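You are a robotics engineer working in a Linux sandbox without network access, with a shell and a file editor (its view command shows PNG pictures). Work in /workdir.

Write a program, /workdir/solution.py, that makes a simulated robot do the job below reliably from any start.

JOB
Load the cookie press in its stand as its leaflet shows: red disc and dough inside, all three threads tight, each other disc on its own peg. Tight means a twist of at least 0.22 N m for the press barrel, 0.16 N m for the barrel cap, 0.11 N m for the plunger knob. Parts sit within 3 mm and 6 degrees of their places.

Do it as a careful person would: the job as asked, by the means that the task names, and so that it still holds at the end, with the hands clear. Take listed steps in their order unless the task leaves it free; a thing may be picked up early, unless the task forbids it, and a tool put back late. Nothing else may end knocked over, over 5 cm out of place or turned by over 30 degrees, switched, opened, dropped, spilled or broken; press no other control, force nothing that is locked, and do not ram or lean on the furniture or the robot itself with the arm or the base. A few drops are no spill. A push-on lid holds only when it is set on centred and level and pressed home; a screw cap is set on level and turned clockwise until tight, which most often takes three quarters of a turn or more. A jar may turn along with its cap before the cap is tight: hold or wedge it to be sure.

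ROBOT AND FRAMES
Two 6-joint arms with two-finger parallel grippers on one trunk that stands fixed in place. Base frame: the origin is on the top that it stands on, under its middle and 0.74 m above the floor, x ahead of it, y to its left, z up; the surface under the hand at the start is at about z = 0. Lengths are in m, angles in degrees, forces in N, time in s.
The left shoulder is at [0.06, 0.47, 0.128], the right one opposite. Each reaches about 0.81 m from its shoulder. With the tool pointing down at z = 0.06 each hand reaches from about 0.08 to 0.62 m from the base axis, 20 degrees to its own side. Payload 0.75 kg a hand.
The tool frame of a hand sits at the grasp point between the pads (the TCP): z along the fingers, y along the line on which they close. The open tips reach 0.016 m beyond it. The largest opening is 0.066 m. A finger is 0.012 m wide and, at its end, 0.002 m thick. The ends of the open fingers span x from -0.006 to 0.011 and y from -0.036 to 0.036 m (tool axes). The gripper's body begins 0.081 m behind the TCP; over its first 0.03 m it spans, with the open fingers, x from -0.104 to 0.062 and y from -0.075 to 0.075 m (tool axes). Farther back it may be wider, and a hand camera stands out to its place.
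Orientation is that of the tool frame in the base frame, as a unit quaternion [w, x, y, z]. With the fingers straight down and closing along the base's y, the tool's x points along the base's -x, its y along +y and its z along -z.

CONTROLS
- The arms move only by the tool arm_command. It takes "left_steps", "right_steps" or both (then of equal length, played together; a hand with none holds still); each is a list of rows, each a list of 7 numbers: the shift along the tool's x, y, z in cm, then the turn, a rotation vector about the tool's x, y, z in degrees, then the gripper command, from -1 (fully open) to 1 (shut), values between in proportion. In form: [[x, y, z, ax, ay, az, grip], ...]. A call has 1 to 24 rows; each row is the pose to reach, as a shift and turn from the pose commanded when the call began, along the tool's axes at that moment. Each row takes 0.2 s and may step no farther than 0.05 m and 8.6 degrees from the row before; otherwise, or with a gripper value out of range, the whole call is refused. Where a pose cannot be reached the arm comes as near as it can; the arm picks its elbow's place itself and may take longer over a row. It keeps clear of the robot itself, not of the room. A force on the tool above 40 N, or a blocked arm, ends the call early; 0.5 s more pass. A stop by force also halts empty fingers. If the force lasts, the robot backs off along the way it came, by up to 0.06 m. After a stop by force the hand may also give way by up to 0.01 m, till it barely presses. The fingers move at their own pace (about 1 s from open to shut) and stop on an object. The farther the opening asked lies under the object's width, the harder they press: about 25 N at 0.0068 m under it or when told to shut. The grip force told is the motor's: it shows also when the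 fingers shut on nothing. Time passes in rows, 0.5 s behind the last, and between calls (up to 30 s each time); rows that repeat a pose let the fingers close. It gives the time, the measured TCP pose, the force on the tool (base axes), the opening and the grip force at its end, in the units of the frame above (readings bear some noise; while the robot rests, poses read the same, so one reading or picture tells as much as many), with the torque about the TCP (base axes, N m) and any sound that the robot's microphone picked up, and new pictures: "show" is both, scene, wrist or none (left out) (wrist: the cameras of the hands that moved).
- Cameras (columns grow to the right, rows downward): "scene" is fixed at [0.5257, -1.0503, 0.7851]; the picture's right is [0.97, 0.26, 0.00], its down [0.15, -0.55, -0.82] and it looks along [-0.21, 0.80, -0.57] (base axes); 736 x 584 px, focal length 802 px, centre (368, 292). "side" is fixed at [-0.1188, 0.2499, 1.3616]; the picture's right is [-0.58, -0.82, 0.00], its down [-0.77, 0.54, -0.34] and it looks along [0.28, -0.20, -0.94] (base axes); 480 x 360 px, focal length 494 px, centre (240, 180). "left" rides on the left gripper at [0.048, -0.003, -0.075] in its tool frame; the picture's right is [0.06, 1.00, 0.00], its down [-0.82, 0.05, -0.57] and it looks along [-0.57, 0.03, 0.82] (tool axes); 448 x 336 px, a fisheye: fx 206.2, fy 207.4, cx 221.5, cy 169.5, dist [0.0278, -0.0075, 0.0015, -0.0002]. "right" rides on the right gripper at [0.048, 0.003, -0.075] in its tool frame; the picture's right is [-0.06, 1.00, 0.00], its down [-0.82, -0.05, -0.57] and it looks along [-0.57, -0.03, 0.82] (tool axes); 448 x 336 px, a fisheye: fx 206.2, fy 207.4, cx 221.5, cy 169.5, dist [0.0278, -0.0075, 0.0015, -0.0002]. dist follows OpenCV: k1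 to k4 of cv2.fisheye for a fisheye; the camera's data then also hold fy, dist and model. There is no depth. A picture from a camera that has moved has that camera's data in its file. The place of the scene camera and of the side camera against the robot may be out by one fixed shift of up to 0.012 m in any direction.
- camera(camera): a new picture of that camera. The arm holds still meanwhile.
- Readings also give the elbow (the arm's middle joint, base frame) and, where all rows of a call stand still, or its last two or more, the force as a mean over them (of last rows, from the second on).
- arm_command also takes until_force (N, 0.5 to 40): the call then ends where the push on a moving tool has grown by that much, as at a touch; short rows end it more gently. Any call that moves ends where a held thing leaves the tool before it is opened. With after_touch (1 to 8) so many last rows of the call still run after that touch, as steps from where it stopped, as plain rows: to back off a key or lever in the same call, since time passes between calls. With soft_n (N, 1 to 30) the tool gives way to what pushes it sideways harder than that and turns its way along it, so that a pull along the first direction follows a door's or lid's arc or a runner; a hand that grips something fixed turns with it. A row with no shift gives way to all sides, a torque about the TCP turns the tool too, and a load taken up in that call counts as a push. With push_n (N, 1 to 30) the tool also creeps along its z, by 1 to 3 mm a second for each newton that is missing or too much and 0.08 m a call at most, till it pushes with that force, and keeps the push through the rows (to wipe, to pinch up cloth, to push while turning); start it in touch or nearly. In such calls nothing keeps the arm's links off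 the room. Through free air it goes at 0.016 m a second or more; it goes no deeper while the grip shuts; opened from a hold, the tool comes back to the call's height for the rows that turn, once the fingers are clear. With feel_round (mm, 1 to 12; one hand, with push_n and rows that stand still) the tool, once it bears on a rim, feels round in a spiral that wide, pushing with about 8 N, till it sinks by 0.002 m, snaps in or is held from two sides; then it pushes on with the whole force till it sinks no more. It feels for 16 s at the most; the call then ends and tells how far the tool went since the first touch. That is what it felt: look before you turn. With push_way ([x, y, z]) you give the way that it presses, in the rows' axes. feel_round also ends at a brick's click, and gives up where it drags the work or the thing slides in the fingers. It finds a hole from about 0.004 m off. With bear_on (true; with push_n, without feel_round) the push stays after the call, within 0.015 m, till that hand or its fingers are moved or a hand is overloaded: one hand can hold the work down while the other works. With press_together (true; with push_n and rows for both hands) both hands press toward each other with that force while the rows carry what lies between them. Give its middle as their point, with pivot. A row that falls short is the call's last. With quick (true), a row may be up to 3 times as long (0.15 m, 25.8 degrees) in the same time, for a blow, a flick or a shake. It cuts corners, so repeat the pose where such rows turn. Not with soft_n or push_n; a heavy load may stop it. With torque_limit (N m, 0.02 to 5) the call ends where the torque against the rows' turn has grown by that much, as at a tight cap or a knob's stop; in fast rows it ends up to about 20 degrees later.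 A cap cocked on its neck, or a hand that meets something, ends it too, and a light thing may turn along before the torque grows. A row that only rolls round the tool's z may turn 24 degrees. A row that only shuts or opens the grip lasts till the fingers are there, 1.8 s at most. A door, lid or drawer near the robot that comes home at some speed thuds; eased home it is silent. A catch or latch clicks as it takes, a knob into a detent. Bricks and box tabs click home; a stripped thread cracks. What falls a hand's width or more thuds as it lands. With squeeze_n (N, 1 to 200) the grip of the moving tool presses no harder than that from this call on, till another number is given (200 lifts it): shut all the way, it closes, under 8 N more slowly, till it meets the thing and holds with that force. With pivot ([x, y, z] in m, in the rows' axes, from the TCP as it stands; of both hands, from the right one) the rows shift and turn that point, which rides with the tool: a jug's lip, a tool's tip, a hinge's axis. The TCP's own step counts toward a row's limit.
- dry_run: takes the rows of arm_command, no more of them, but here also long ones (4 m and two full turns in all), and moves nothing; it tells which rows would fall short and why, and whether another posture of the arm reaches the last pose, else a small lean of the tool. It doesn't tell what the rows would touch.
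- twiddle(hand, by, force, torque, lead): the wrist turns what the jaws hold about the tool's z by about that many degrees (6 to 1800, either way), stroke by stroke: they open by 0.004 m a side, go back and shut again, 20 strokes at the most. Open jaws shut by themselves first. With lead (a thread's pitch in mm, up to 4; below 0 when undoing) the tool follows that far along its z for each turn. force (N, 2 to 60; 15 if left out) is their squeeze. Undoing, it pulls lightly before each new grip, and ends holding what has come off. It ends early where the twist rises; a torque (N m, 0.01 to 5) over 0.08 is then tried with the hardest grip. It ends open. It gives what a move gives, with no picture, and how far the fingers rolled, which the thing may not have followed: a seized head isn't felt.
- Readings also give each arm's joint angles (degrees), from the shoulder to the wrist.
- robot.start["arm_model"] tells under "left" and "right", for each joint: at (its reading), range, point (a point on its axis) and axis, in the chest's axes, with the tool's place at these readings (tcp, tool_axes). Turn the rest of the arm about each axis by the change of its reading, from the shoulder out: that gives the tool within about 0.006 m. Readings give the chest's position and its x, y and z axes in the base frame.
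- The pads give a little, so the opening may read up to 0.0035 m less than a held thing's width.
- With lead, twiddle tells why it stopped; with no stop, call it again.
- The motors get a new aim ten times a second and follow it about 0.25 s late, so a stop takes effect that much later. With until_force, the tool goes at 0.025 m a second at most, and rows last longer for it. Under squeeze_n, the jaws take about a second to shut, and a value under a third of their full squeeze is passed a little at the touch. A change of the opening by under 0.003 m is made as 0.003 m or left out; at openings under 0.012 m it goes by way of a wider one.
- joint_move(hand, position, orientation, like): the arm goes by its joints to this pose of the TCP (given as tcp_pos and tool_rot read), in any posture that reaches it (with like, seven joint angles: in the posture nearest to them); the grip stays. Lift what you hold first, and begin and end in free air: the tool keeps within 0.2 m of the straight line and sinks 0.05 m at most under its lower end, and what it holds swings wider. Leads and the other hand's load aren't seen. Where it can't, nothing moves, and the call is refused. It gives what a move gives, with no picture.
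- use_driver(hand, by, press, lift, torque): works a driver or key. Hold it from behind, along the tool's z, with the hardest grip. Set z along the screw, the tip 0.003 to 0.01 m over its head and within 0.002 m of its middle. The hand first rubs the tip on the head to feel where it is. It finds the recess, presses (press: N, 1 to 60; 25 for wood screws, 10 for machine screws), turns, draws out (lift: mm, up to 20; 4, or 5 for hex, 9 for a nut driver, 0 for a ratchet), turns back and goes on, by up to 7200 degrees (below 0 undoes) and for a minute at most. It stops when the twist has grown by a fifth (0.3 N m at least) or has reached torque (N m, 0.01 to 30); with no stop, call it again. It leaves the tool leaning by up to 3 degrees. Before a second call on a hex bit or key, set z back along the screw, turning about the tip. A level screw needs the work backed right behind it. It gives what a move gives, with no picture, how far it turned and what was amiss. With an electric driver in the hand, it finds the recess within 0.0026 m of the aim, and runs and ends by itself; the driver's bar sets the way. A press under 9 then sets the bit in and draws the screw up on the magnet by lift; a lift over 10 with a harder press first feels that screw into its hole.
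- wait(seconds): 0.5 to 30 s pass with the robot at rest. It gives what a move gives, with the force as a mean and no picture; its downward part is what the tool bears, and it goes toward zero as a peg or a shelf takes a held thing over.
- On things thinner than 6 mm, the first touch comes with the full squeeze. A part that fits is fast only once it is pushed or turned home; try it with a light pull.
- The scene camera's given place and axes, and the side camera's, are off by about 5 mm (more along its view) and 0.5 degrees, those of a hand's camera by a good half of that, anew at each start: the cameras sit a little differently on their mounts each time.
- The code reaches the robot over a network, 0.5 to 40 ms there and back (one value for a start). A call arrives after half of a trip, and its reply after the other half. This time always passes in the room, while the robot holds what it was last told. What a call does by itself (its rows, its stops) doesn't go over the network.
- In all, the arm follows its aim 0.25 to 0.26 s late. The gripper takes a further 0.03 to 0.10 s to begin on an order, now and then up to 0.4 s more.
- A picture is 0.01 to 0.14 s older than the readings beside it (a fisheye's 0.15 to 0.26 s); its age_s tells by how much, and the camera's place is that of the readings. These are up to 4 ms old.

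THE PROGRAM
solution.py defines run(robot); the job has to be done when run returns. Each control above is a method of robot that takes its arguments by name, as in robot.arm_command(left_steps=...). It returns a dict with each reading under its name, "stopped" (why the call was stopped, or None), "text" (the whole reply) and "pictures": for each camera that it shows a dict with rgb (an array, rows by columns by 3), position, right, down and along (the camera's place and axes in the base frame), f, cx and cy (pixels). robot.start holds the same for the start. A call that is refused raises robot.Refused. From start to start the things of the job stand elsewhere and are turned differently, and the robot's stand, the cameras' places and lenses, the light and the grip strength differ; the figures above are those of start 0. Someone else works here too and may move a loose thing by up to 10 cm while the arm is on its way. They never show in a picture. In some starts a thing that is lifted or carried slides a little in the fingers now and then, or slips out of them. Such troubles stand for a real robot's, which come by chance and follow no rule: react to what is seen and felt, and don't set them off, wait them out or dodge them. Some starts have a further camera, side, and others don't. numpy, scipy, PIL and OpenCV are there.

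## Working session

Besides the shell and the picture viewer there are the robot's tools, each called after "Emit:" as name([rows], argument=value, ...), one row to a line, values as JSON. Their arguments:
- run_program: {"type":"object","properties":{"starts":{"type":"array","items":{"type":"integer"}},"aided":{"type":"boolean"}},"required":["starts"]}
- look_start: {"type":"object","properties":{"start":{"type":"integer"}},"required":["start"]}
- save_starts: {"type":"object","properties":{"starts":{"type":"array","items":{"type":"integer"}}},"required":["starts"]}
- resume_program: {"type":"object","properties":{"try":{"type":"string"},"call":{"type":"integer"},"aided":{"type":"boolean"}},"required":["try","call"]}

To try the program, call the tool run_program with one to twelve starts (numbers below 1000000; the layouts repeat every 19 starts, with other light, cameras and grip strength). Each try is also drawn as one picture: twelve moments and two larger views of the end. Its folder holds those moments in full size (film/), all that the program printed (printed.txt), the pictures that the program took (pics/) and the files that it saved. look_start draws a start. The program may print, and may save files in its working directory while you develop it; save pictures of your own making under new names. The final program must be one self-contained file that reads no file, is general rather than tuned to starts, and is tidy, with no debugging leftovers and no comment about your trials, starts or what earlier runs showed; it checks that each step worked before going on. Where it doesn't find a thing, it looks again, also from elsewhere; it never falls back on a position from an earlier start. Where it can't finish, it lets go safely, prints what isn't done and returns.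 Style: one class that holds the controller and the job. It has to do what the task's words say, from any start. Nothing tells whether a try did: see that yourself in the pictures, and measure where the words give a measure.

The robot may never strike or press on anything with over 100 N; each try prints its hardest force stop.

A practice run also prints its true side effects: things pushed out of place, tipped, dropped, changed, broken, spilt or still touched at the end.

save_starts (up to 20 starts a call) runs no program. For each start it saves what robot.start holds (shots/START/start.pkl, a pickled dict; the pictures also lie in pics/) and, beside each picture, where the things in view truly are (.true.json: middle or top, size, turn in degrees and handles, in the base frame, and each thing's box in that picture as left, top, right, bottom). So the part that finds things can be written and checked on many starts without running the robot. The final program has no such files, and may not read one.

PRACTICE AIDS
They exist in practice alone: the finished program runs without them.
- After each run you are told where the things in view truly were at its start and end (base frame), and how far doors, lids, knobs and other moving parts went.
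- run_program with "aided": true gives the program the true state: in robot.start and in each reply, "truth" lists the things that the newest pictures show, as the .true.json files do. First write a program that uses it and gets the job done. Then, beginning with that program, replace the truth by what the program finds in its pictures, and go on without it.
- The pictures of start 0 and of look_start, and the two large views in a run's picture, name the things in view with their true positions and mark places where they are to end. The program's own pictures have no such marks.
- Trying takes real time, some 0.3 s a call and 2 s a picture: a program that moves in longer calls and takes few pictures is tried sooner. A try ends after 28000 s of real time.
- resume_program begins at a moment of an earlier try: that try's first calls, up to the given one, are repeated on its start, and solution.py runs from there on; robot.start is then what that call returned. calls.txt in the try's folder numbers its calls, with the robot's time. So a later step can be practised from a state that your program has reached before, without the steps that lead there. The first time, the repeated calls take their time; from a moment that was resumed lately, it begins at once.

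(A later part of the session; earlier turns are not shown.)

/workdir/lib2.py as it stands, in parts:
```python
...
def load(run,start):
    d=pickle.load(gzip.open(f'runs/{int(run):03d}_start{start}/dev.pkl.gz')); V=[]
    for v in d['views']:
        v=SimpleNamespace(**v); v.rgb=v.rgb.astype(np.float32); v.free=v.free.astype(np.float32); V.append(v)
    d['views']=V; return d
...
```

```bash
cd /workdir && cat src/b_vision.py src/b_vision2.py
```

```text
# ---------------------------------------------------------------- cameras

def project(view, points):
    """Pixels of points in a fisheye picture."""
    local = (points - view.pose[:3, 3]) @ view.pose[:3, :3]
    radius = np.hypot(local[..., 0], local[..., 1]) + 1e-12
    angle = np.arctan2(radius, local[..., 2])
    bent = angle * np.polyval(view.lens, np.minimum(angle, 1.6) ** 2)
    return view.centre + view.focal * local[..., :2] * (bent / radius)[..., None]


def sample(image, pixels):
    """Bilinear samples of an image at a two-dimensional array of pixels; zero outside it."""
    pixels = pixels.astype(np.float32)
    return cv2.remap(image, pixels[..., 0], pixels[..., 1], cv2.INTER_LINEAR)


def blurred(image, sigma):
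    return cv2.GaussianBlur(image, (0, 0), sigma)


def open_pixels(view, tool, gap):
    """One where the picture shows the room, zero on the fingers and outside the lens's circle."""
    rows, columns = view.rgb.shape[:2]
    mask = np.zeros((rows, columns), np.uint8)
    cv2.circle(mask, tuple(int(c) for c in view.centre), int(1.1 * view.focal[0]), 1, -1)
    corners = FINGER_OUTLINE + (0, gap / 2, 0)
    outline = np.linspace(corners, np.roll(corners, -1, 0), 8, axis=1).reshape(-1, 3)
    for side in (-1, 1):
        cv2.fillPoly(mask, [project(view, apply(tool, outline * (1, side, 1))).round().astype(np.int32)], 0)
    return cv2.erode(mask, np.ones((2 * view.margin + 1,) * 2, np.uint8)).astype(np.float32)


def balanced(rgb, free):
    """The picture with its greys made neutral."""
    rgb = rgb.astype(np.float32)
    pixels = rgb[::3, ::3][free[::3, ::3] > 0]
    greys = pixels[(np.ptp(pixels, axis=1) < 0.2 * pixels.max(1)) & (pixels.max(1) < 245) & (pixels.min(1) > 50)]
    if len(greys) < 200:
        return rgb
    tint = np.median(greys / greys.mean(1, keepdims=True), axis=0)
    return (rgb / tint).astype(np.float32)


def channel(view, name):
    """An image that is bright where the picture has the named colour; for "any", the picture itself."""
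    r, g, b = view.rgb[..., 0], view.rgb[..., 1], view.rgb[..., 2]
    return {"light": lambda: (r + g + b) / 3, "dark": lambda: -(r + g + b) / 3, "wood": lambda: r - b,
            "red": lambda: r - 1.5 * g + 0.5 * b, "green": lambda: g - np.maximum(r, b), "blue": lambda: b - g,
            "yellow": lambda: np.minimum(r, g) - b, "steel": lambda: b, "any": lambda: view.rgb}[name]()


def hide(view, points):
    """The same view with the outline of some points masked."""
    hull = cv2.convexHull(project(view, points).round().astype(np.int32))
    cover = cv2.dilate(cv2.fillConvexPoly(np.zeros_like(view.free), hull, 1), np.ones((5, 5)))
    return SimpleNamespace(**{**vars(view), "free": view.free * (1 - cover)})


def hull_points(name):
    """Points that enclose a part."""
    part = PARTS[name]
    profile = np.array(PROFILES[name]) / 1e3 if name in PROFILES else [(part.radius, 0), (part.radius, part.height)]
    return np.vstack([circle(radius, z, None, count=16).points for radius, z in profile])


def tint(view, colour, frame, radius):
    """How strongly a circle on a level surface has a colour, point by point."""
    pixels = project(view, apply(frame, circle(radius, 0, None, count=24).points))[None]
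    return (sample(channel(view, colour), pixels) / (sample(channel(view, "light"), pixels) + 10))[0]


# ---------------------------------------------------------------- fitting shapes to edges
# A shape is a function from the eye's place in its own frame to the curves that show from
# there. A curve runs so that its colour lies on the left, seen from the eye.

def curve(points, tangents, colour, weight=1.0):
    return SimpleNamespace(points=points, tangents=tangents, colour=colour, weight=weight)


def line(start, end, colour, weight=1.0, spacing=0.005):
    start, end = np.array(start, float), np.array(end, float)
    count = max(2, int(length(end - start) / spacing))
    points = start + (np.arange(count)[:, None] + 0.5) / count * (end - start)
    return curve(points, np.tile(end - start, (count, 1)), colour, weight)


def circle(radius, z, colour, inside=True, weight=1.0, centre=(0, 0), shown=None, count=60):
    """A circle seen from above, with its colour inside or outside; `shown` picks points by place and outward way."""
    angles = np.arange(count) * 2 * np.pi / count
    outward = np.c_[np.cos(angles), np.sin(angles), np.zeros(count)]
    points = radius * outward + (*centre, z)
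    keep = shown(points, outward) if shown else slice(None)
    return curve(points[keep], np.cross(UP, outward)[keep] * (1 if inside else -1), colour, weight)


def outline(eye, profile, colour, weight=1.0):
    """The outline of a solid turned about z; its profile (radius, z in mm) runs from foot to top."""
    profile = np.array([(0, profile[0][1]), *profile, (0, profile[-1][1])]) / 1e3
    normals = np.diff(profile, axis=0)[:, ::-1] * (1, -1)

    def facing(points, outward, k):
        return ((eye - points) * (normals[k, 0] * outward + normals[k, 1] * UP)).sum(1) > 0

    curves = [circle(*profile[k], colour, upper, weight, count=int(16 + 1600 * profile[k, 0]),
                     shown=lambda p, o: (facing(p, o, k) == upper) & (facing(p, o, k - 1) != upper))
              for k in range(1, len(profile) - 1) for upper in (True, False)]
    for low, high, normal in zip(profile[1:-2], profile[2:-1], normals[1:-1]):
        cosine = (low[0] - normal[1] / normal[0] * (eye[2] - low[1])) / (length(eye[:2]) + 1e-9)
        for side in (1, -1) if abs(cosine) < 1 else ():
            outward = turn_z(heading(eye) + side * np.arccos(cosine))[:, 0]
            ends = [radius * outward + z * UP for radius, z in (low, high)]
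            curves.append(line(*ends[::side], colour, weight, 0.004))
    heights = np.linspace(0, profile[-1, 1], 30)
    radii = np.interp(heights, *profile[1:-1, ::-1].T, left=0)
    for each in curves:
        rays = (eye - each.points)[:, None]
        crossings = each.points[:, None] + rays * ((heights - each.points[:, 2:]) / (rays[..., 2] + 1e-9))[..., None]
        bare = (length(crossings[..., :2]) > radii - 1e-4).all(1)
        each.points, each.tangents = each.points[bare], each.tangents[bare]
    return curves


def stand_shape(eye):
    corners = np.c_[STAND_HALF * [(-1, -1), (1, -1), (1, 1), (-1, 1)], np.full(4, STAND_TOP)]
    curves = []
    for start, end in zip(corners, np.roll(corners, -1, 0)):
        facing = (eye - start) @ np.cross(end - start, UP) / length(end - start) / length(eye)
        if not 0 < facing < 0.15:
            curves.append(line(start, end, "wood"))
        if facing > 0.15:
            curves.append(line(start * (1, 1, 0), end * (1, 1, 0), "wood", 0.2))
    curves.append(circle(WELL_RADIUS, STAND_TOP, "light", inside=False, centre=(WELL_X, 0), count=48))
    return curves + [circle(BOSS_RADIUS, BOSS_TOP, "light", weight=0.5, centre=peg, count=20) for peg in PEGS.values()]


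def part_shape(name):
    """The edges by which a part is known."""
    def near(points, outward, eye):
        return ((eye - points) * outward).sum(1) > 0.3 * length(eye - points)

    def ring(eye):
        def past_rim(points, _):
            return length((points + (eye - points) * 0.0167 / (eye[2] - 0.0033))[:, :2]) < 0.026

        return [circle(0.0301, 0.02, "steel"), circle(0.0272, 0.02, "steel", inside=False),
                circle(0.0204, 0.0033, "any", inside=False, shown=past_rim)]

    def barrel(eye):
        return [circle(0.0265, z + 0.0017 * way, "dark", way < 0, shown=lambda p, o: near(p, o, eye))
                for z in (0.018, 0.082) for way in (-1, 1)]

    def plunger(eye):
        return outline(eye, PROFILES["plunger"], "any") + [circle(0.0036, 0.0775, "any", shown=lambda p, o: near(p, o, eye), count=24)]

    def cap(eye):
        return outline(eye, PROFILES["cap"], "red") + [circle(0.0065, 0.017, "red", inside=False, count=16)]

    colour = {"dough": "wood", "knob": "dark"}.get(name, name)
    return {"ring": ring, "barrel": barrel, "plunger": plunger, "cap": cap}.get(name, lambda eye: outline(eye, PROFILES[name], colour))


def rod_shape(eye):
    """The sides of the plunger's rod, where they show against the cap."""
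    return [curve(each.points, -each.tangents, "red") for each in outline(eye, [(5.8, 51), (5.8, 75.5)], "red")[-2:]]


def held_dough_shape(way, gap):
    """The dough between the pads: flattened to `gap` along a unit vector, and shaded by the hand."""
    share = max(0.99 - gap / (2 * PARTS["dough"].radius), 0)
    return lambda eye: [curve(each.points - share * np.outer(each.points @ way, way), each.tangents, each.colour)
                        for each in outline(eye, PROFILES["dough"], "any")]


def find_edges(view, shape, frame, reach):
    """For each point of a shape: the strongest edge within `reach` pixels across its curve."""
    steps = np.arange(-reach - 1, reach + 1.01, 0.5)
    images, found = {}, []
    for each in shape(apply(inverse(frame), view.pose[:3, 3])):
        if not len(each.points):
            continue
        if each.colour not in images:
            images[each.colour] = blurred(channel(view, each.colour), max(0.5, reach / 10))
        pixels = project(view, apply(frame, each.points))
        along = project(view, apply(frame, each.points + 1e-4 * each.tangents)) - pixels
        along /= length(along)[:, None] + 1e-15
        across = along[:, ::-1] * (-1, 1)
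        probes = pixels[:, None] + steps[:, None] * across[:, None]
        profile = sum(sample(images[each.colour], probes + k * along[:, None]) for k in (-1, 0, 1)) / 3
        slope = (profile[:, :-4] - profile[:, 4:]) / 2
        free = sample(view.free, probes)[:, 2:-2] > 0.99
        slope = (length(slope) / 2 if each.colour == "any" else slope) * free
        peak = np.argmax(slope * np.exp(-0.5 * (steps[2:-2] / reach) ** 2), axis=1)
        inner = np.clip(peak, 1, slope.shape[1] - 2)
        before, top, after = (slope[np.arange(len(peak)), inner + k] for k in (-1, 0, 1))
        offset = steps[inner + 2] + np.clip(0.25 * (before - after) / np.minimum(before - 2 * top + after, -1e-6), -0.4, 0.4)
        visible = free[:, slope.shape[1] // 2] * each.weight
        strength = np.clip((top - 1.2) / 5, 0, 1) * (peak == inner) * (before > 0) * (after > 0)
        found.append((each.points, pixels + offset[:, None] * across, across, visible, strength))
    return [np.concatenate(column) for column in zip(*found)]


def fit(views, shape, frame, doubt, reaches=(8, 4, 2.5, 2.5), pivot=None):
    """Move a shape's pose till its curves lie on the pictures' edges.

    `doubt` is the spread of the first guess: three shifts and three turns in the frame `pivot`.
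    `share` in the result is the part of the visible outline that fits.
    """
    pivot = pose(frame[:3, 3]) if pivot is None else pivot
    local = inverse(pivot) @ frame
    prior = 1 / np.asarray(doubt, float) ** 2
    x = np.zeros(6)
    for reach in reaches:
        edges = [(view, *find_edges(view, shape, pivot @ nudge(x) @ local, reach)) for view in views]
        visible, strength = (np.concatenate([each[k] for each in edges]) for k in (4, 5))

        def misses(x):
            moved = pivot @ nudge(x) @ local
            return np.concatenate([((project(view, apply(moved, points)) - pixels) * across).sum(1)
                                   for view, points, pixels, across, _, _ in edges])

        miss = misses(x)
        slopes = np.stack([(misses(x + 1e-5 * e) - miss) / 1e-5 for e in np.eye(6)], axis=1)
        step = np.zeros(6)
        for scale in reach * np.array([0.8, 0.5, 0.3, 0.2, 0.2]):
            weights = visible * strength / (1 + ((miss + slopes @ step) / scale) ** 2) / (0.25 * reach) ** 2
            information = slopes.T @ (slopes * weights[:, None])
            step = -np.linalg.solve(information + np.diag(prior), slopes.T @ (weights * miss) + prior * x)
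        x = x + step
    tolerance = 0.7 + 0.06 / min(length((view.pose - frame)[:3, 3]) for view in views)
    support = (visible * np.minimum(2 * strength, 1) * (np.abs(misses(x)) < tolerance)).sum()
    return SimpleNamespace(pose=pivot @ nudge(x) @ local, information=information, support=support,
                           share=support / max(visible.sum(), 1), visible=visible.sum())


def shows(name, seen):
    """Whether a fit is good enough to be the part; one of the barrel's two bands alone is not."""
    return seen.visible > 8 and seen.share > (0.65 if name == "barrel" else 0.45)


# ---------------------------------------------------------------- searching the table

def table_grid(cell, z, bounds=TABLE):
    x, y = np.meshgrid(*(np.arange(bounds[0][k], bounds[1][k], cell) for k in (0, 1)))
    return np.stack([x, y, np.full(x.shape, z)], axis=-1)


def kernel_grid(cell, radius):
    steps = np.arange(-int(radius / cell), int(radius / cell) + 1) * cell
    return np.meshgrid(steps, steps)


def matched(image, kernel):
    return cv2.filter2D(image.astype(np.float32), -1, kernel.astype(np.float32), borderType=cv2.BORDER_CONSTANT)


def is_wood(rgb):
    r, g, b = rgb[..., 0], rgb[..., 1], rgb[..., 2]
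    return (r - b > 0.3 * r + 4) & (g - b > 0.3 * (r - b)) & (g - b < 0.72 * (r - b))


def stand_guess(view):
    """The pose at which the stand's top covers the most wood in one picture, up to a half turn."""
    cell = 0.005
    grid = table_grid(cell, STAND_TOP)
    pixels = project(view, grid)
    wood = np.where(is_wood(sample(view.rgb, pixels)), 1.0, -1.0) * (sample(view.free, pixels) > 0.99)
    x, y = kernel_grid(cell, 0.16)
    best, guess = -np.inf, None
    for yaw in np.arange(0, 180, 4) * DEG:
        beyond = np.maximum(np.abs(x * np.cos(yaw) + y * np.sin(yaw)) - STAND_HALF[0],
                            np.abs(y * np.cos(yaw) - x * np.sin(yaw)) - STAND_HALF[1])
        score = matched(wood, (beyond < 0) - 0.7 * ((beyond > 0) & (beyond < 0.02)))
        if score.max() > best:
            best, guess = score.max(), on_table(*grid.reshape(-1, 3)[score.argmax(), :2], yaw)
    return guess


def leaflet_shape(eye):
    foot = np.array([[0, LEAFLET_HALF_WIDTH, 0], [0, -LEAFLET_HALF_WIDTH, 0]])
    rise = 0.2 * np.array([LEAFLET_DEPTH, 0, LEAFLET_HEIGHT])
    return [line(foot[0], foot[1], "light", spacing=0.02), line(foot[0] + rise, foot[0], "light", spacing=0.012),
            line(foot[1], foot[1] + rise, "light", spacing=0.012)]


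def likely_poses(views, shape, rest, yaws=(0,), bounds=TABLE, cell=0.002, count=4):
    """Where on the table the pictures agree best with a shape that rests in the pose `rest`, best first."""
    curves = shape(apply(inverse(rest), UP))
    marks = [(each.colour.replace("any", "light"), point, np.cross(UP, rest[:3, :3] @ tangent)) for each in curves
             for point, tangent in zip(apply(rest, each.points), each.tangents)]
    marks = [mark for mark in marks if length(mark[2]) > 1e-6]
    marks = marks[::1 + len(marks) // 36]
    border = int(max(length(point[:2]) for _, point, _ in marks) / cell) + 3
    padded = bounds + border * cell * np.array([[-1], [1]])
    grid = table_grid(cell, 0, padded)[border:-border, border:-border]
    rows, columns = grid.shape[:2]
    scores, weights = np.zeros((len(yaws), rows, columns), np.float32), np.full((rows, columns), 0.05, np.float32)

    def window(image, shift):
        column, row = np.round(shift[:2] / cell).astype(int) + border
        return image[row:row + rows, column:column + columns]

    for view in views:
        planes = {}
        for colour, z in {(colour, round(point[2], 3)) for colour, point, _ in marks}:
            pixels = project(view, table_grid(cell, z, padded))
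            image = sample(blurred(channel(view, colour), 0.6), pixels)
            planes[colour, z] = [cv2.Sobel(image, -1, *order, scale=1 / 8) * (sample(view.free, pixels) > 0.99)
                                 for order in ((1, 0), (0, 1))]
        weight = sample(view.free, project(view, grid + rest[2, 3] * UP)) * (0.3 / length(grid - view.pose[:3, 3])) ** 4
        weights += weight
        for score, yaw in zip(scores, yaws):
            total = np.zeros((rows, columns), np.float32)
            for colour, point, inward in marks:
                way = turn_z(yaw) @ inward / length(inward)
                along_x, along_y = (window(image, turn_z(yaw) @ point) for image in planes[colour, round(point[2], 3)])
                across = cv2.addWeighted(along_x, way[0], along_y, way[1], 0)
                along = cv2.addWeighted(along_x, way[1], along_y, -way[0], 0)
                total += np.clip((across - np.abs(along)) / 4, 0, 1)
            score += weight * cv2.dilate(total, np.ones((3, 3))) / len(marks)
    scores /= weights
    poses = []
    for _ in range(count):
        turned, row, column = np.unravel_index(scores.argmax(), scores.shape)
        poses.append((scores.max(), on_table(*grid[row, column, :2], yaws[turned]) @ rest))
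        scores[:, length(grid - grid[row, column]) < 0.02] = 0
    return poses
```

```bash
cd /workdir && cat e7b.py e8.py; ls runs | tail -12; ls runs/057_start6 | head; cat runs/057_start6/printed.txt | cut -c1-260 | head -60
```

```text
def setup(robot):
    c=Job.restore(robot,'/workdir/runs/055_start6/ck_knob.pkl'); c.robot.n=961; L,R=c.arms
    L.aim=R.aim=None; c.note(robot.start)
    R.aim=np.array([61.65651248850291, 15.969054936149837, 65.87541177689367, 1.0112464158531695, 99.41049468430629, -157.8347326102152])*DEG*R.sign
    L.grip=1-2*.04/OPENING; R.grip=-1.0
    c.places['knob']=c.home('knob',.170)
    return c,L,R
def yaws(c):
    c.robot.camera(camera='scene'); k,p=c.true('knob')['yaw'],c.true('plunger')['yaw']; return f'rel {(p-k)%360:.0f} p {p:.0f}'
def grip_knob(c,R,q0):
    axis=c.sight_placed(c.without(c.look(R),['knob']),'cap'); c.places['knob']=on_table(*axis,z=c.stand[2,3]+.170)
    tool=c.places['knob']@on_table(0,0,q0)@inverse(grasp_frame(.021,0,TURNING_PAD))
    c.settle(R,shifted(tool,.022*UP),.0012); c.sink(R,tool); c.set_fingers(R,0); return tool
def roll(c,R,step,rows,**k):
    aims=[R.aim+np.r_[0,0,0,0,0,step*(i+1)*DEG*c.way] for i in range(rows)]
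    origin=inverse(c.forward(R,R.aim)); steps=[as_nudge(origin@c.forward(R,q)) for q in aims]
    r=c.robot.arm_command(right_steps=[[0,0,0,0,0,step*(i+1),R.grip] for i in range(rows)],**k)
    R.aim=None if r['stopped'] else aims[-1]; c.note(r); return r
def steps(c,L,R,n,step):
    out=[]
    for i in range(n):
        r=roll(c,R,step,1); out.append((100*r['right_wrist_torque'][2],-100*r['left_wrist_torque'][2],(R.aim[5]-R.read[5])*c.way/DEG))
    o=np.array(out); print('    lag',o[:,2].round(1).tolist(),'M',o[3:,0].mean().round(1),'H',o[3:,1].mean().round(1),'gap',L.gap,R.gap)

def full(c):
    y=yaws(c); return y+' '+' '.join(f"{n} z{c.true(n)['foot_top_z'][0]*1e3:.0f} t{c.true(n)['tilt']} y{c.true(n)['yaw']:.0f}" for n in('knob','barrel'))
def run(robot):
    t0=time.time(); c,L,R=setup(robot)
    try:
        T=c.tool(R); c.way=1.0
        q0=heading(T[:3,1])-np.pi/2; hold=c.tool(L); yaw=heading(hold[:3,1])-np.pi/2; print(yaws(c))
        tool=grip_knob(c,R,q0); c.glide(R,shifted(tool,.026*UP),.005,free=False); print(full(c)); axis=c.places['knob'][:2,3]
        for depth in (.010,-.012,-.020,-.026,-.031,-.036,-.031,-.026):
            h=on_table(*axis,yaw)@inverse(grasp_frame(.164,88*DEG,np.array([.002,0,depth])))
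            c.set_fingers(L,.03); c.glide(L,h,.005,free=False); c.glide(L,h,.005,free=False); m=(inverse(h)@c.tool(L))[:3,3]; c.set_fingers(L,0)
            print('depth',depth,(m*1e3).round(1),L.gap); steps(c,L,R,10,3); print('   ',full(c),c.reply['left_wrist_force'],c.reply['right_wrist_force'])
            if depth==-.031: c.robot.camera(camera='scene'); c.look(L)
        c.set_fingers(L,.03); c.glide(L,hold@pose((0,0,-.02)),.005,free=False); c.sink(R,shifted(c.tool(R),-.026*UP)); c.set_fingers(R,OPENING); print(full(c))
    except Exception: traceback.print_exc(file=sys.stdout,chain=False)
    c.dump(); print('real',time.time()-t0)
052_start0
053_start0
054_start11
054_start7
054_start8
054_start9
055_start11
055_start16
055_start6
055_start8
056_start6
057_start6
calls.txt
dev.pkl.gz
film
film.png
pics
printed.txt
solution.py
rel 26 p -160
   [964] sight cap 0.82/46 0.84/45 err [ 6.7 -0.7 -1. ] tilt 0.1
rel 26 p -160 knob z194 t0 y174 barrel z31 t0 y56
depth 0.01 [ 1.7  1.5 -0. ] 0.011
    lag [1.0, 0.7, 0.6, 0.8, 1.1, 0.9, 0.8, 0.7, 0.7, 0.7] M 8.4 H 8.4 gap 0.0112 0.0387
    rel 26 p 171 knob z195 t1 y145 barrel z31 t0 y56 [0.2, -1.3, 0.3] [-0.7, -1.6, -1.2]
depth -0.012 [ 0.8 -0.2 -1.2] 0.0059
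    lag [0.9, 0.8, 1.0, 1.0, 1.1, 1.0, 1.0, 1.2, 1.1, 1.2] M 10.1 H 10.7 gap 0.0054 0.0387
    rel 26 p 142 knob z196 t1 y116 barrel z31 t1 y54 [1.8, -4.6, 0.1] [-1.3, 2.0, 0.1]
depth -0.02 [-0.8  0.2  0.3] 0.0038
    lag [1.2, 0.9, 0.8, 0.9, 0.8, 1.0, 1.0, 1.0, 1.1, 0.9] M 11.1 H 8.3 gap 0.0034 0.0387
    rel 26 p 112 knob z196 t2 y86 barrel z31 t2 y54 [1.1, -1.9, 0.0] [-1.0, -0.2, 3.2]
depth -0.026 [ 1.3 -0.5  0.1] 0.0026
    lag [1.1, 0.9, 1.1, 0.9, 1.1, 0.6, 1.1, 1.2, 1.2, 1.1] M 10.6 H 12.9 gap 0.002 0.0387
    rel 26 p 82 knob z196 t2 y56 barrel z31 t2 y54 [0.8, -0.8, -0.7] [-0.8, 2.5, 4.9]
depth -0.031 [ 0.8 -0.5  0.3] 0.0014
    lag [1.0, 1.0, 0.9, 1.1, 1.1, 1.1, 1.3, 1.3, 0.9, 0.9] M 14.6 H 11.3 gap 0.0011 0.0387
    rel 26 p 52 knob z195 t2 y26 barrel z31 t1 y54 [1.3, -3.1, 0.0] [-0.8, 2.5, 5.1]
depth -0.036 [ 1.8 -0.4 -0.9] 0.0004
    lag [0.9, 0.9, 0.8, 0.6, 0.8, 0.8, 0.7, 2.0, 1.7, 2.0] M 13.9 H 12.1 gap 0.0 0.0387
    rel 26 p 23 knob z195 t1 y-3 barrel z31 t1 y53 [0.1, 0.4, 0.3] [0.2, 0.2, 0.5]
depth -0.031 [ 1.5 -0.9 -0.6] 0.0019
    lag [0.9, 1.1, 0.8, 1.2, 1.0, 0.9, 0.7, 1.1, 1.2, 1.1] M 8.9 H 10.9 gap 0.0012 0.0387
    rel 26 p -8 knob z196 t1 y-34 barrel z31 t1 y51 [0.8, -2.4, -0.7] [-0.9, 0.7, 2.4]
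depth -0.026 [ 3.  -1.5  0. ] 0.0027
    lag [0.6, 0.7, 0.7, 0.9, 1.2, 1.0, 0.9, 0.6, 1.0, 0.9] M 9.7 H 11.9 gap 0.0021 0.0387
    rel 26 p -38 knob z195 t0 y-64 barrel z31 t1 y51 [1.1, 0.4, 0.9] [-1.9, 0.0, -3.2]
rel 26 p -39 knob z169 t0 y-65 barrel z31 t0 y51
real 332.88006591796875
```

```bash
cd /workdir && cat devbase.py; cat lib2.py; cat t45.py t46.py; cat runs/056_start6/printed.txt | cut -c1-260 | head -60
```

```text
import pickle, time, traceback, copy, sys
np.set_printoptions(suppress=True, linewidth=200, precision=2)
class Spy:
    """logs calls"""
    def __init__(s, robot):
        s._r=robot; s.start=robot.start; s.Refused=robot.Refused; s.n=0; s.log=[]; s.truth={}
        for t in robot.start.get('truth') or []: s.truth[t['name']]=t
    def __getattr__(s, name):
        f=getattr(s._r,name)
        def g(**k):
            try: o=f(**k)
            except s.Refused as e:
                print('REFUSED',name,e,{a:np.round(b,3).tolist() for a,b in k.items() if a in('position','like')}); raise
            s.n+=1
            for t in o.get('truth') or []: s.truth[t['name']]=t
            s.log.append((s.n,name,k,{a:b for a,b in o.items() if a not in('pictures','truth')}))
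            extra=[l for l in o['text'].split('\n') if not l.startswith(('t:','left_','right_','chest','taken')) and 'joints allow' not in l]
            if extra and name!='dry_run': print(f'   [{s.n} {name} t={o.get("t")}]',' | '.join(extra)[:400])
            return o
        return g
class Dev(CookiePressLoader):
    def __init__(s, robot):
        s.views=[]
        super().__init__(Spy(robot))
    def look(s, arm, *a, **k):
        v=super().look(arm,*a,**k); v.n=s.robot.n; v.held=arm.held; v.grasp=arm.grasp; v.gap=arm.gap
        d=dict(vars(v)); d['arm']=arm.name; d['rgb']=np.clip(v.rgb,0,255).astype(np.uint8); d['free']=v.free.astype(np.uint8); d['truth']=dict(s.robot.truth); d['stand']=s.stand; d['places']=dict(s.places); d['t']=s.reply['t']
        s.views.append(d)
        return v
    def dump(s):
        import gzip
        with gzip.open('dev.pkl.gz','wb',compresslevel=1) as f: pickle.dump(dict(views=s.views,log=s.robot.log,start={k:v for k,v in s.robot.start.items() if k!='pictures'},arms=s.arms),f)
    def checkpoint(s,tag):
        d={k:v for k,v in vars(s).items() if k not in('robot','views')}
        for a in s.arms: a.view=None
        pickle.dump((d,s.robot.n,s.robot.truth),open(f'ck_{tag}.pkl','wb')); print(f'== checkpoint {tag} call {s.robot.n} t={s.reply["t"]}')
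    @classmethod
    def restore(cls,robot,path):
        s=cls.__new__(cls); d,n,truth=pickle.load(open(path,'rb')); vars(s).update(d); s.robot=Spy(robot); s.robot.n=n; s.robot.truth=truth; s.views=[]
        return s
    NAMES=dict(stand='press stand',ring='nose ring',barrel='press barrel',dough='chilled dough log',plunger='press plunger',cap='barrel cap',knob='plunger knob',leaflet='press leaflet',red='red disc',blue='blue disc',green='green disc',yellow='yellow disc',saucer='white saucer',drainer='ribbed drainer')
    def true(s,name): return s.robot.truth.get(s.NAMES[name])
    def true_frame(s,name):
        t=s.true(name)
        if t is None: return None
        R=turn_z(t['yaw']*DEG)@turn_y(t['tilt']*DEG) if t['tilt']>45 else turn_z(t['yaw']*DEG)
        return pose(np.array(t['centre'])-R[:,2]*PARTS[name].height/2,R)
    def cheat(s):
        for n in PARTS:
            f=s.true_frame(n)
            if f is not None: s.places[n]=f
        t=s.true('leaflet')
        if t: s.leaflet=on_table(t['centre'][0],t['centre'][1],(t['yaw']+90)*DEG)@on_table(-0.0965,0)
    def tell(s,*names,cam='scene'):
        s.robot.camera(camera=cam)
        for n in names:
            t=s.true(n); print('   truth',n,{k:v for k,v in t.items() if k not in('name','box','size')})
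    def say(s,arm,tag=''):
        r=s.reply; T=s.tool(arm)
        print(f'{tag} [{s.robot.n}] t={r["t"]} tcp {(T[:3,3]*1000).round(1)} z-axis {(T[:2,2]/DEG).round(1)} F {r[arm.name+"_wrist_force"]} M {r[arm.name+"_wrist_torque"]} gap {arm.gap*1000:.1f} gf {r[arm.name+"_gripper_force"]} stop {r["stopped"]}')
import gzip,pickle,sys,glob,numpy as np,cv2
from core import *
np.set_printoptions(suppress=True, linewidth=200, precision=2)
def rundir(n): return glob.glob(f'runs/{int(n):03d}_*')[0]
def loadrun(n):
    d=pickle.load(gzip.open(rundir(n)+'/dev.pkl.gz'))
    V=[]
    for v in d['views']:
        v=SimpleNamespace(**v); v.rgb=v.rgb.astype(np.float32); v.free=v.free.astype(np.float32); V.append(v)
    d['views']=V; return d
def sheet(ims,cols,out='v/a.png'):
    h=max(i.shape[0] for i in ims);w=max(i.shape[1] for i in ims); W=np.zeros((h*((len(ims)+cols-1)//cols),w*cols,3),np.uint8)
    for k,im in enumerate(ims): W[k//cols*h:k//cols*h+im.shape[0],k%cols*w:k%cols*w+im.shape[1]]=np.clip(im,0,255)
    cv2.imwrite(out,W[:,:,::-1])
def crop(v,P,half=60,scale=4,draw=None,label=None,gain=1):
    """zoomed crop round point P, upright; draw: list of (points,colour)"""
    c=project(v,np.array(P,float)); M=np.array([[-scale,0,scale*(c[0]+half)],[0,-scale,scale*(c[1]+half)]],float)
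    im=cv2.warpAffine(np.clip(v.rgb*gain,0,255).astype(np.uint8),M,(int(2*half*scale),)*2,flags=cv2.INTER_CUBIC)
    for pts,col in draw or []:
        if len(pts):
            for p in project(v,np.array(pts))@M[:,:2].T+M[:,2]: cv2.circle(im,(int(p[0]*16),int(p[1]*16)),14,col,-1,cv2.LINE_AA,4)
    if label: cv2.putText(im,str(label),(3,14),0,.5,(255,255,0),1,cv2.LINE_AA)
    return im
def load(run,start):
    d=pickle.load(gzip.open(f'runs/{int(run):03d}_start{start}/dev.pkl.gz')); V=[]
    for v in d['views']:
        v=SimpleNamespace(**v); v.rgb=v.rgb.astype(np.float32); v.free=v.free.astype(np.float32); V.append(v)
    d['views']=V; return d
NAMES=dict(stand='press stand',ring='nose ring',barrel='press barrel',dough='chilled dough log',plunger='press plunger',cap='barrel cap',knob='plunger knob',leaflet='press leaflet',red='red disc',blue='blue disc',green='green disc',yellow='yellow disc',saucer='white saucer',drainer='ribbed drainer')
import re,sys,glob
for f in sys.argv[1:]:
    L=open(f'runs/{f}/log.txt').read().split('\n'); print('==',f); out=[]
    for l in L:
        k=re.search(r'knob \[[^]]*\] z(\d+) t\d+ y(-?\d+)',l); p=re.search(r'plunger \[[^]]*\] z(\d+) t\d+ y(-?\d+)',l); d=re.search(r'dough \[[^]]*\] z(\d+) t\d+ y(-?\d+)',l)
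        if k and p:
            rel=(int(p[2])-int(k[2]))%360; s=re.search(r'stroke (\S+) (\S+)',l)
            out.append(f"{s[1] if s else 'rep'}:z{k[1]},rel{rel},p{p[2]}"+(f',d{d[2]}' if d else ''))
    print(' '.join(out[:24]),'...',out[-1])
import re,sys,glob
for f in sys.argv[1:]:
    L=open(f'runs/{f}/log.txt').read().split('\n'); print('==',f)
    for part,base in (('barrel','ring'),('cap','barrel'),('knob','plunger')):
        out=[]; r0=None; last=None
        for l in L:
            k=re.search(part+r' \[[^]]*\] z(\d+) t(\d+) y(-?\d+)',l); p=re.search(base+r' \[[^]]*\] z(\d+) t\d+ y(-?\d+)',l)
            if k and p and 'TRUTH' in l:
                rel=(int(p[2])-int(k[3]))%360; s=re.search(r'stroke (\S+) (\S+).*Mz (\S+)',l)
                if r0 is None: r0=rel
                x=(rel-r0-(0 if part=='knob' else 180)+180)%360-180
                if abs(x)<45 and x!=last: out.append(f"{x}"+(f'(M{s[3]})' if s else ''))
                last=x
        print('  ',part,' '.join(out[:14]))
rel 26 p -160 hold [ 0.26 -0.07  0.15] way 1.0
free
    lag [0.3, 0.4, 0.4, 0.3, 0.3, 0.4] M -0.3 H 1.7 gap 0.0401 0.066
   [971] sight cap 0.80/45 0.80/45 err [ 6.4 -0.7 -1.3] tilt 0.1
no holder
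    lag [0.2, 0.5, 0.2, 0.1, 0.3, -0.0] M 0.3 H -0.3 gap 0.0401 0.0386
depth 0 [ 0.9 -0.4 -1.3] rel 26 p -178
    lag [1.0, 0.8, 0.8, 0.8, 0.9, 0.9, 1.0, 0.9, 1.1, 1.0] M 8.9 H 6.0 gap 0.011 0.0386
    rel 26 p 163
    decay [np.float64(0.9), np.float64(0.8), np.float64(0.7), np.float64(0.7)]
depth 0.008 [-1.3 -0.5  9.3] rel 25 p 162
    lag [0.9, 0.9, 1.1, 0.9, 1.2, 1.1, 1.3, 1.3, 1.0, 0.8] M 11.6 H 8.7 gap 0.0082 0.0386
    rel 26 p 143
    decay [np.float64(0.8), np.float64(0.7), np.float64(0.7), np.float64(0.7)]
depth 0.016 [-2.8 -1.  17.3] rel 25 p 142
    lag [1.1, 0.9, 1.1, 1.1, 0.8, 0.9, 1.1, 1.0, 1.3, 1.4] M 11.4 H 9.0 gap 0.0068 0.0386
    rel 26 p 124
    decay [np.float64(1.3), np.float64(1.2), np.float64(1.2), np.float64(1.1)]
depth -0.004 [-0.6 -0.6 -5.7] rel 26 p 123
    lag [0.7, 0.9, 0.8, 1.0, 0.5, 0.8, 0.5, 0.4, 0.7, 0.3] M 3.4 H 4.6 gap 0.0105 0.0386
    rel 25 p 102
    decay [np.float64(0.3), np.float64(0.3), np.float64(0.3), np.float64(0.3)]
   [1061 arm_command t=1441.8] stopped in row 3 (right hand): the torque grew by the amount asked; the commanded pose is now the measured one
speed 2 limit 0.08 stopped True turned 4.4 M -0.06 H 0.12 rel 26 p 98
speed 2 limit 0.13 stopped False turned 15.0 M 0.13 H -0.05 rel 26 p 83
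   [1069 arm_command t=1452.3] stopped in row 3 (right hand): the torque grew by the amount asked; the commanded pose is now the measured one
speed 7 limit 0.08 stopped True turned 3.7 M -0.12 H 0.06 rel 26 p 79
speed 7 limit 0.13 stopped False turned 27.2 M 0.08 H -0.03 rel 26 p 52
speed 20 limit 0.08 stopped False turned 39.1 M 0.04 H -0.07 rel 25 p 12
speed 20 limit 0.13 stopped False turned 39.4 M 0.1 H -0.07 rel 26 p -27
real 361.55004382133484
```

```bash
cd /workdir && ls v | head -50; ls shots | head -30; cat shots/0/*scene*.true.json 2>/dev/null | head -c 3500; ls shots/0 shots/0/* | head -20
```

```text
a.png
b.png
cal3.pkl
l.png
m.png
moves.pkl
rows.pkl
0
1
10
11
12
13
14
15
16
17
18
2
3
4
5
6
7
8
9
shots/0/start.pkl

shots/0:
pics
start.pkl

shots/0/pics:
000_left.json
000_left.png
000_left.true.json
000_right.json
000_right.png
000_right.true.json
000_scene.json
000_scene.png
000_scene.true.json
000_side.json
000_side.png
000_side.true.json
```

View /workdir/start0/pics/000_scene.png

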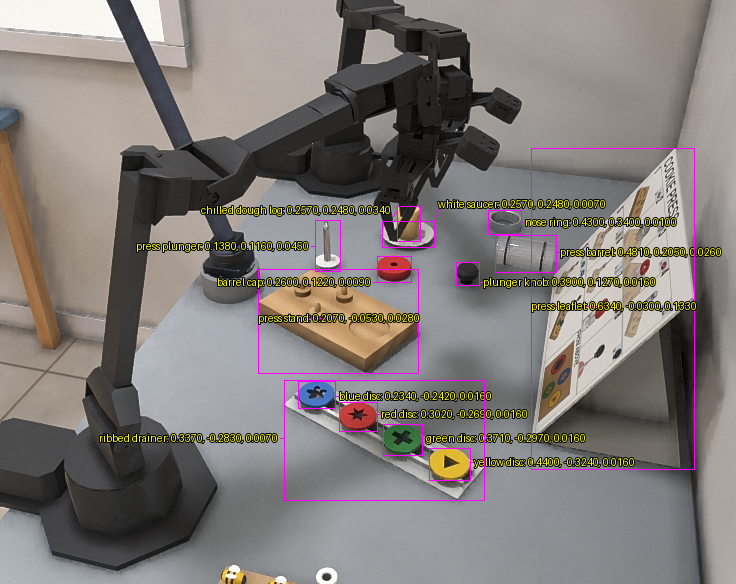

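View /workdir/v/l.png

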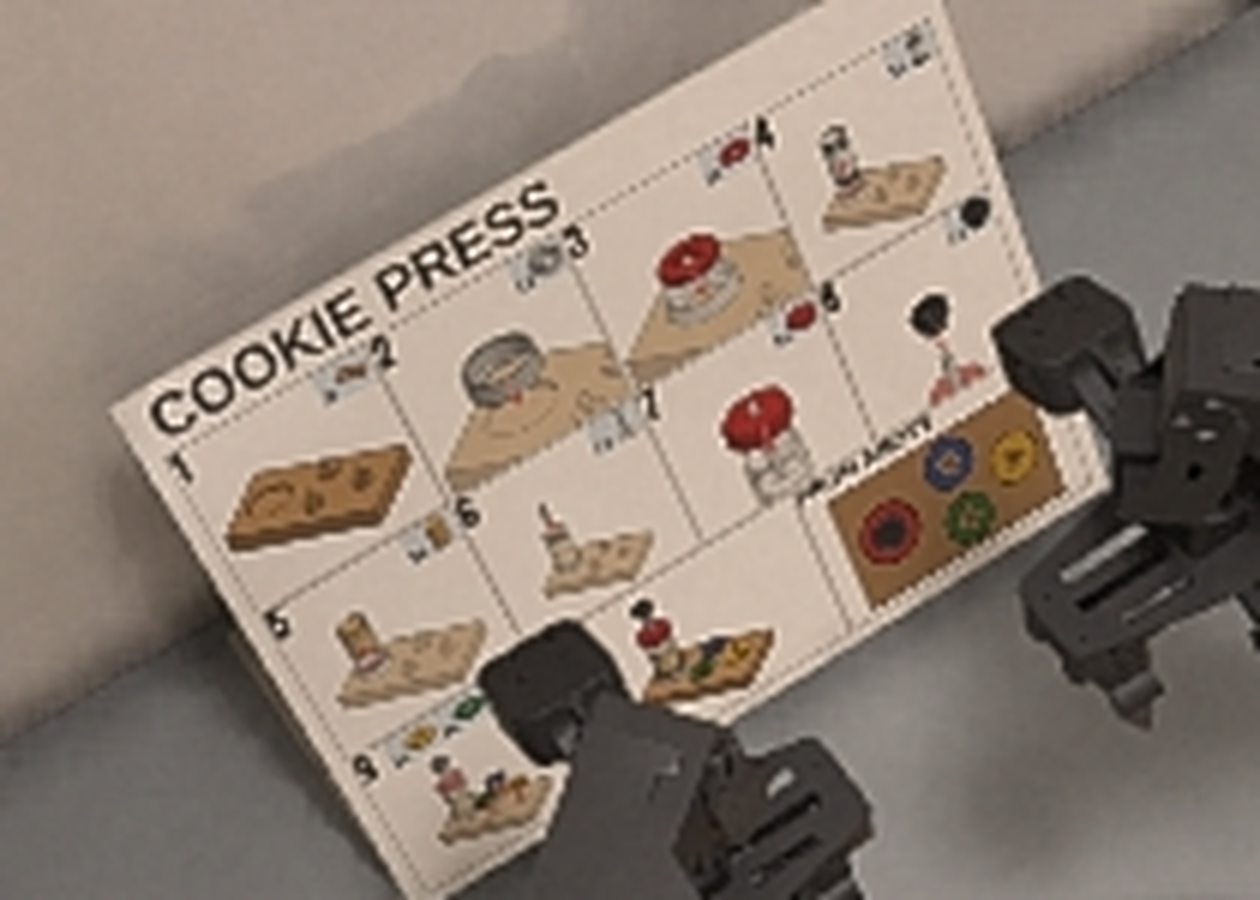

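```bash
cd /workdir && cat shots/0/pics/000_scene.true.json | python3 -c "
import json,sys
for t in json.load(sys.stdin): print(t)" | cut -c1-400; python3 t46.py 055_start6 055_start11 041_start0 2>&1 | cut -c1-400; ls runs | tr '\n' ' '
```

```text
time_s
things
== 055_start6
   barrel -1(M0.07) -14(M0.08) 3(M0.42) 5
   cap -13(M0.2) -2(M0.32)
   knob 0 -25(M0.08) -4(M0.06) 0(M0.08) -1(M0.04) 0(M0.07)
== 055_start11
   barrel -1(M0.07) -13(M0.03) 3(M0.4) 4 5 6
   cap -13(M0.21) -4(M0.31)
   knob 0 -40(M0.03) -18(M0.07) 0(M0.06) 1(M0.14) 0(M0.09) 1(M0.13) 0(M0.03) 1(M0.04) 0(M0.12) 1(M0.06) 0(M0.13) 1(M0.08) 0(M0.07)
Traceback (most recent call last):
  File "/workdir/t46.py", line 3, in <module>
    L=open(f'runs/{f}/log.txt').read().split('\n'); print('==',f)
      ~~~~^^^^^^^^^^^^^^^^^^^^^
FileNotFoundError: [Errno 2] No such file or directory: 'runs/041_start0/log.txt'
002_start0 003_start0 004_start3 005_start3 006_start0 007_start0 008_start0 009_start0 010_start0 011_start0 012_start0 013_start0 014_start0 015_start0 016_start0 017_start0 018_start0 019_start0 020_start0 021_start0 022_start0 023_start0 024_start0 025_start0 026_start0 027_start0 028_start0 029_start0 030_start0 031_start0 032_start0 033_start0 034_start0 035_start0 036_start0 037_start0 038_start0 039_start0 040_start0 041_start0 042_start1 042_start2 042_start3 042_start4 042_start5 042_start6 043_start0 044_start0 045_start0 046_start0 047_start0 048_start0 049_start0 050_start0 051_start0 052_start0 053_start0 054_start11 054_start7 054_start8 054_start9 055_start11 055_start16 055_start6 055_start8 056_start6 057_start6 
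```

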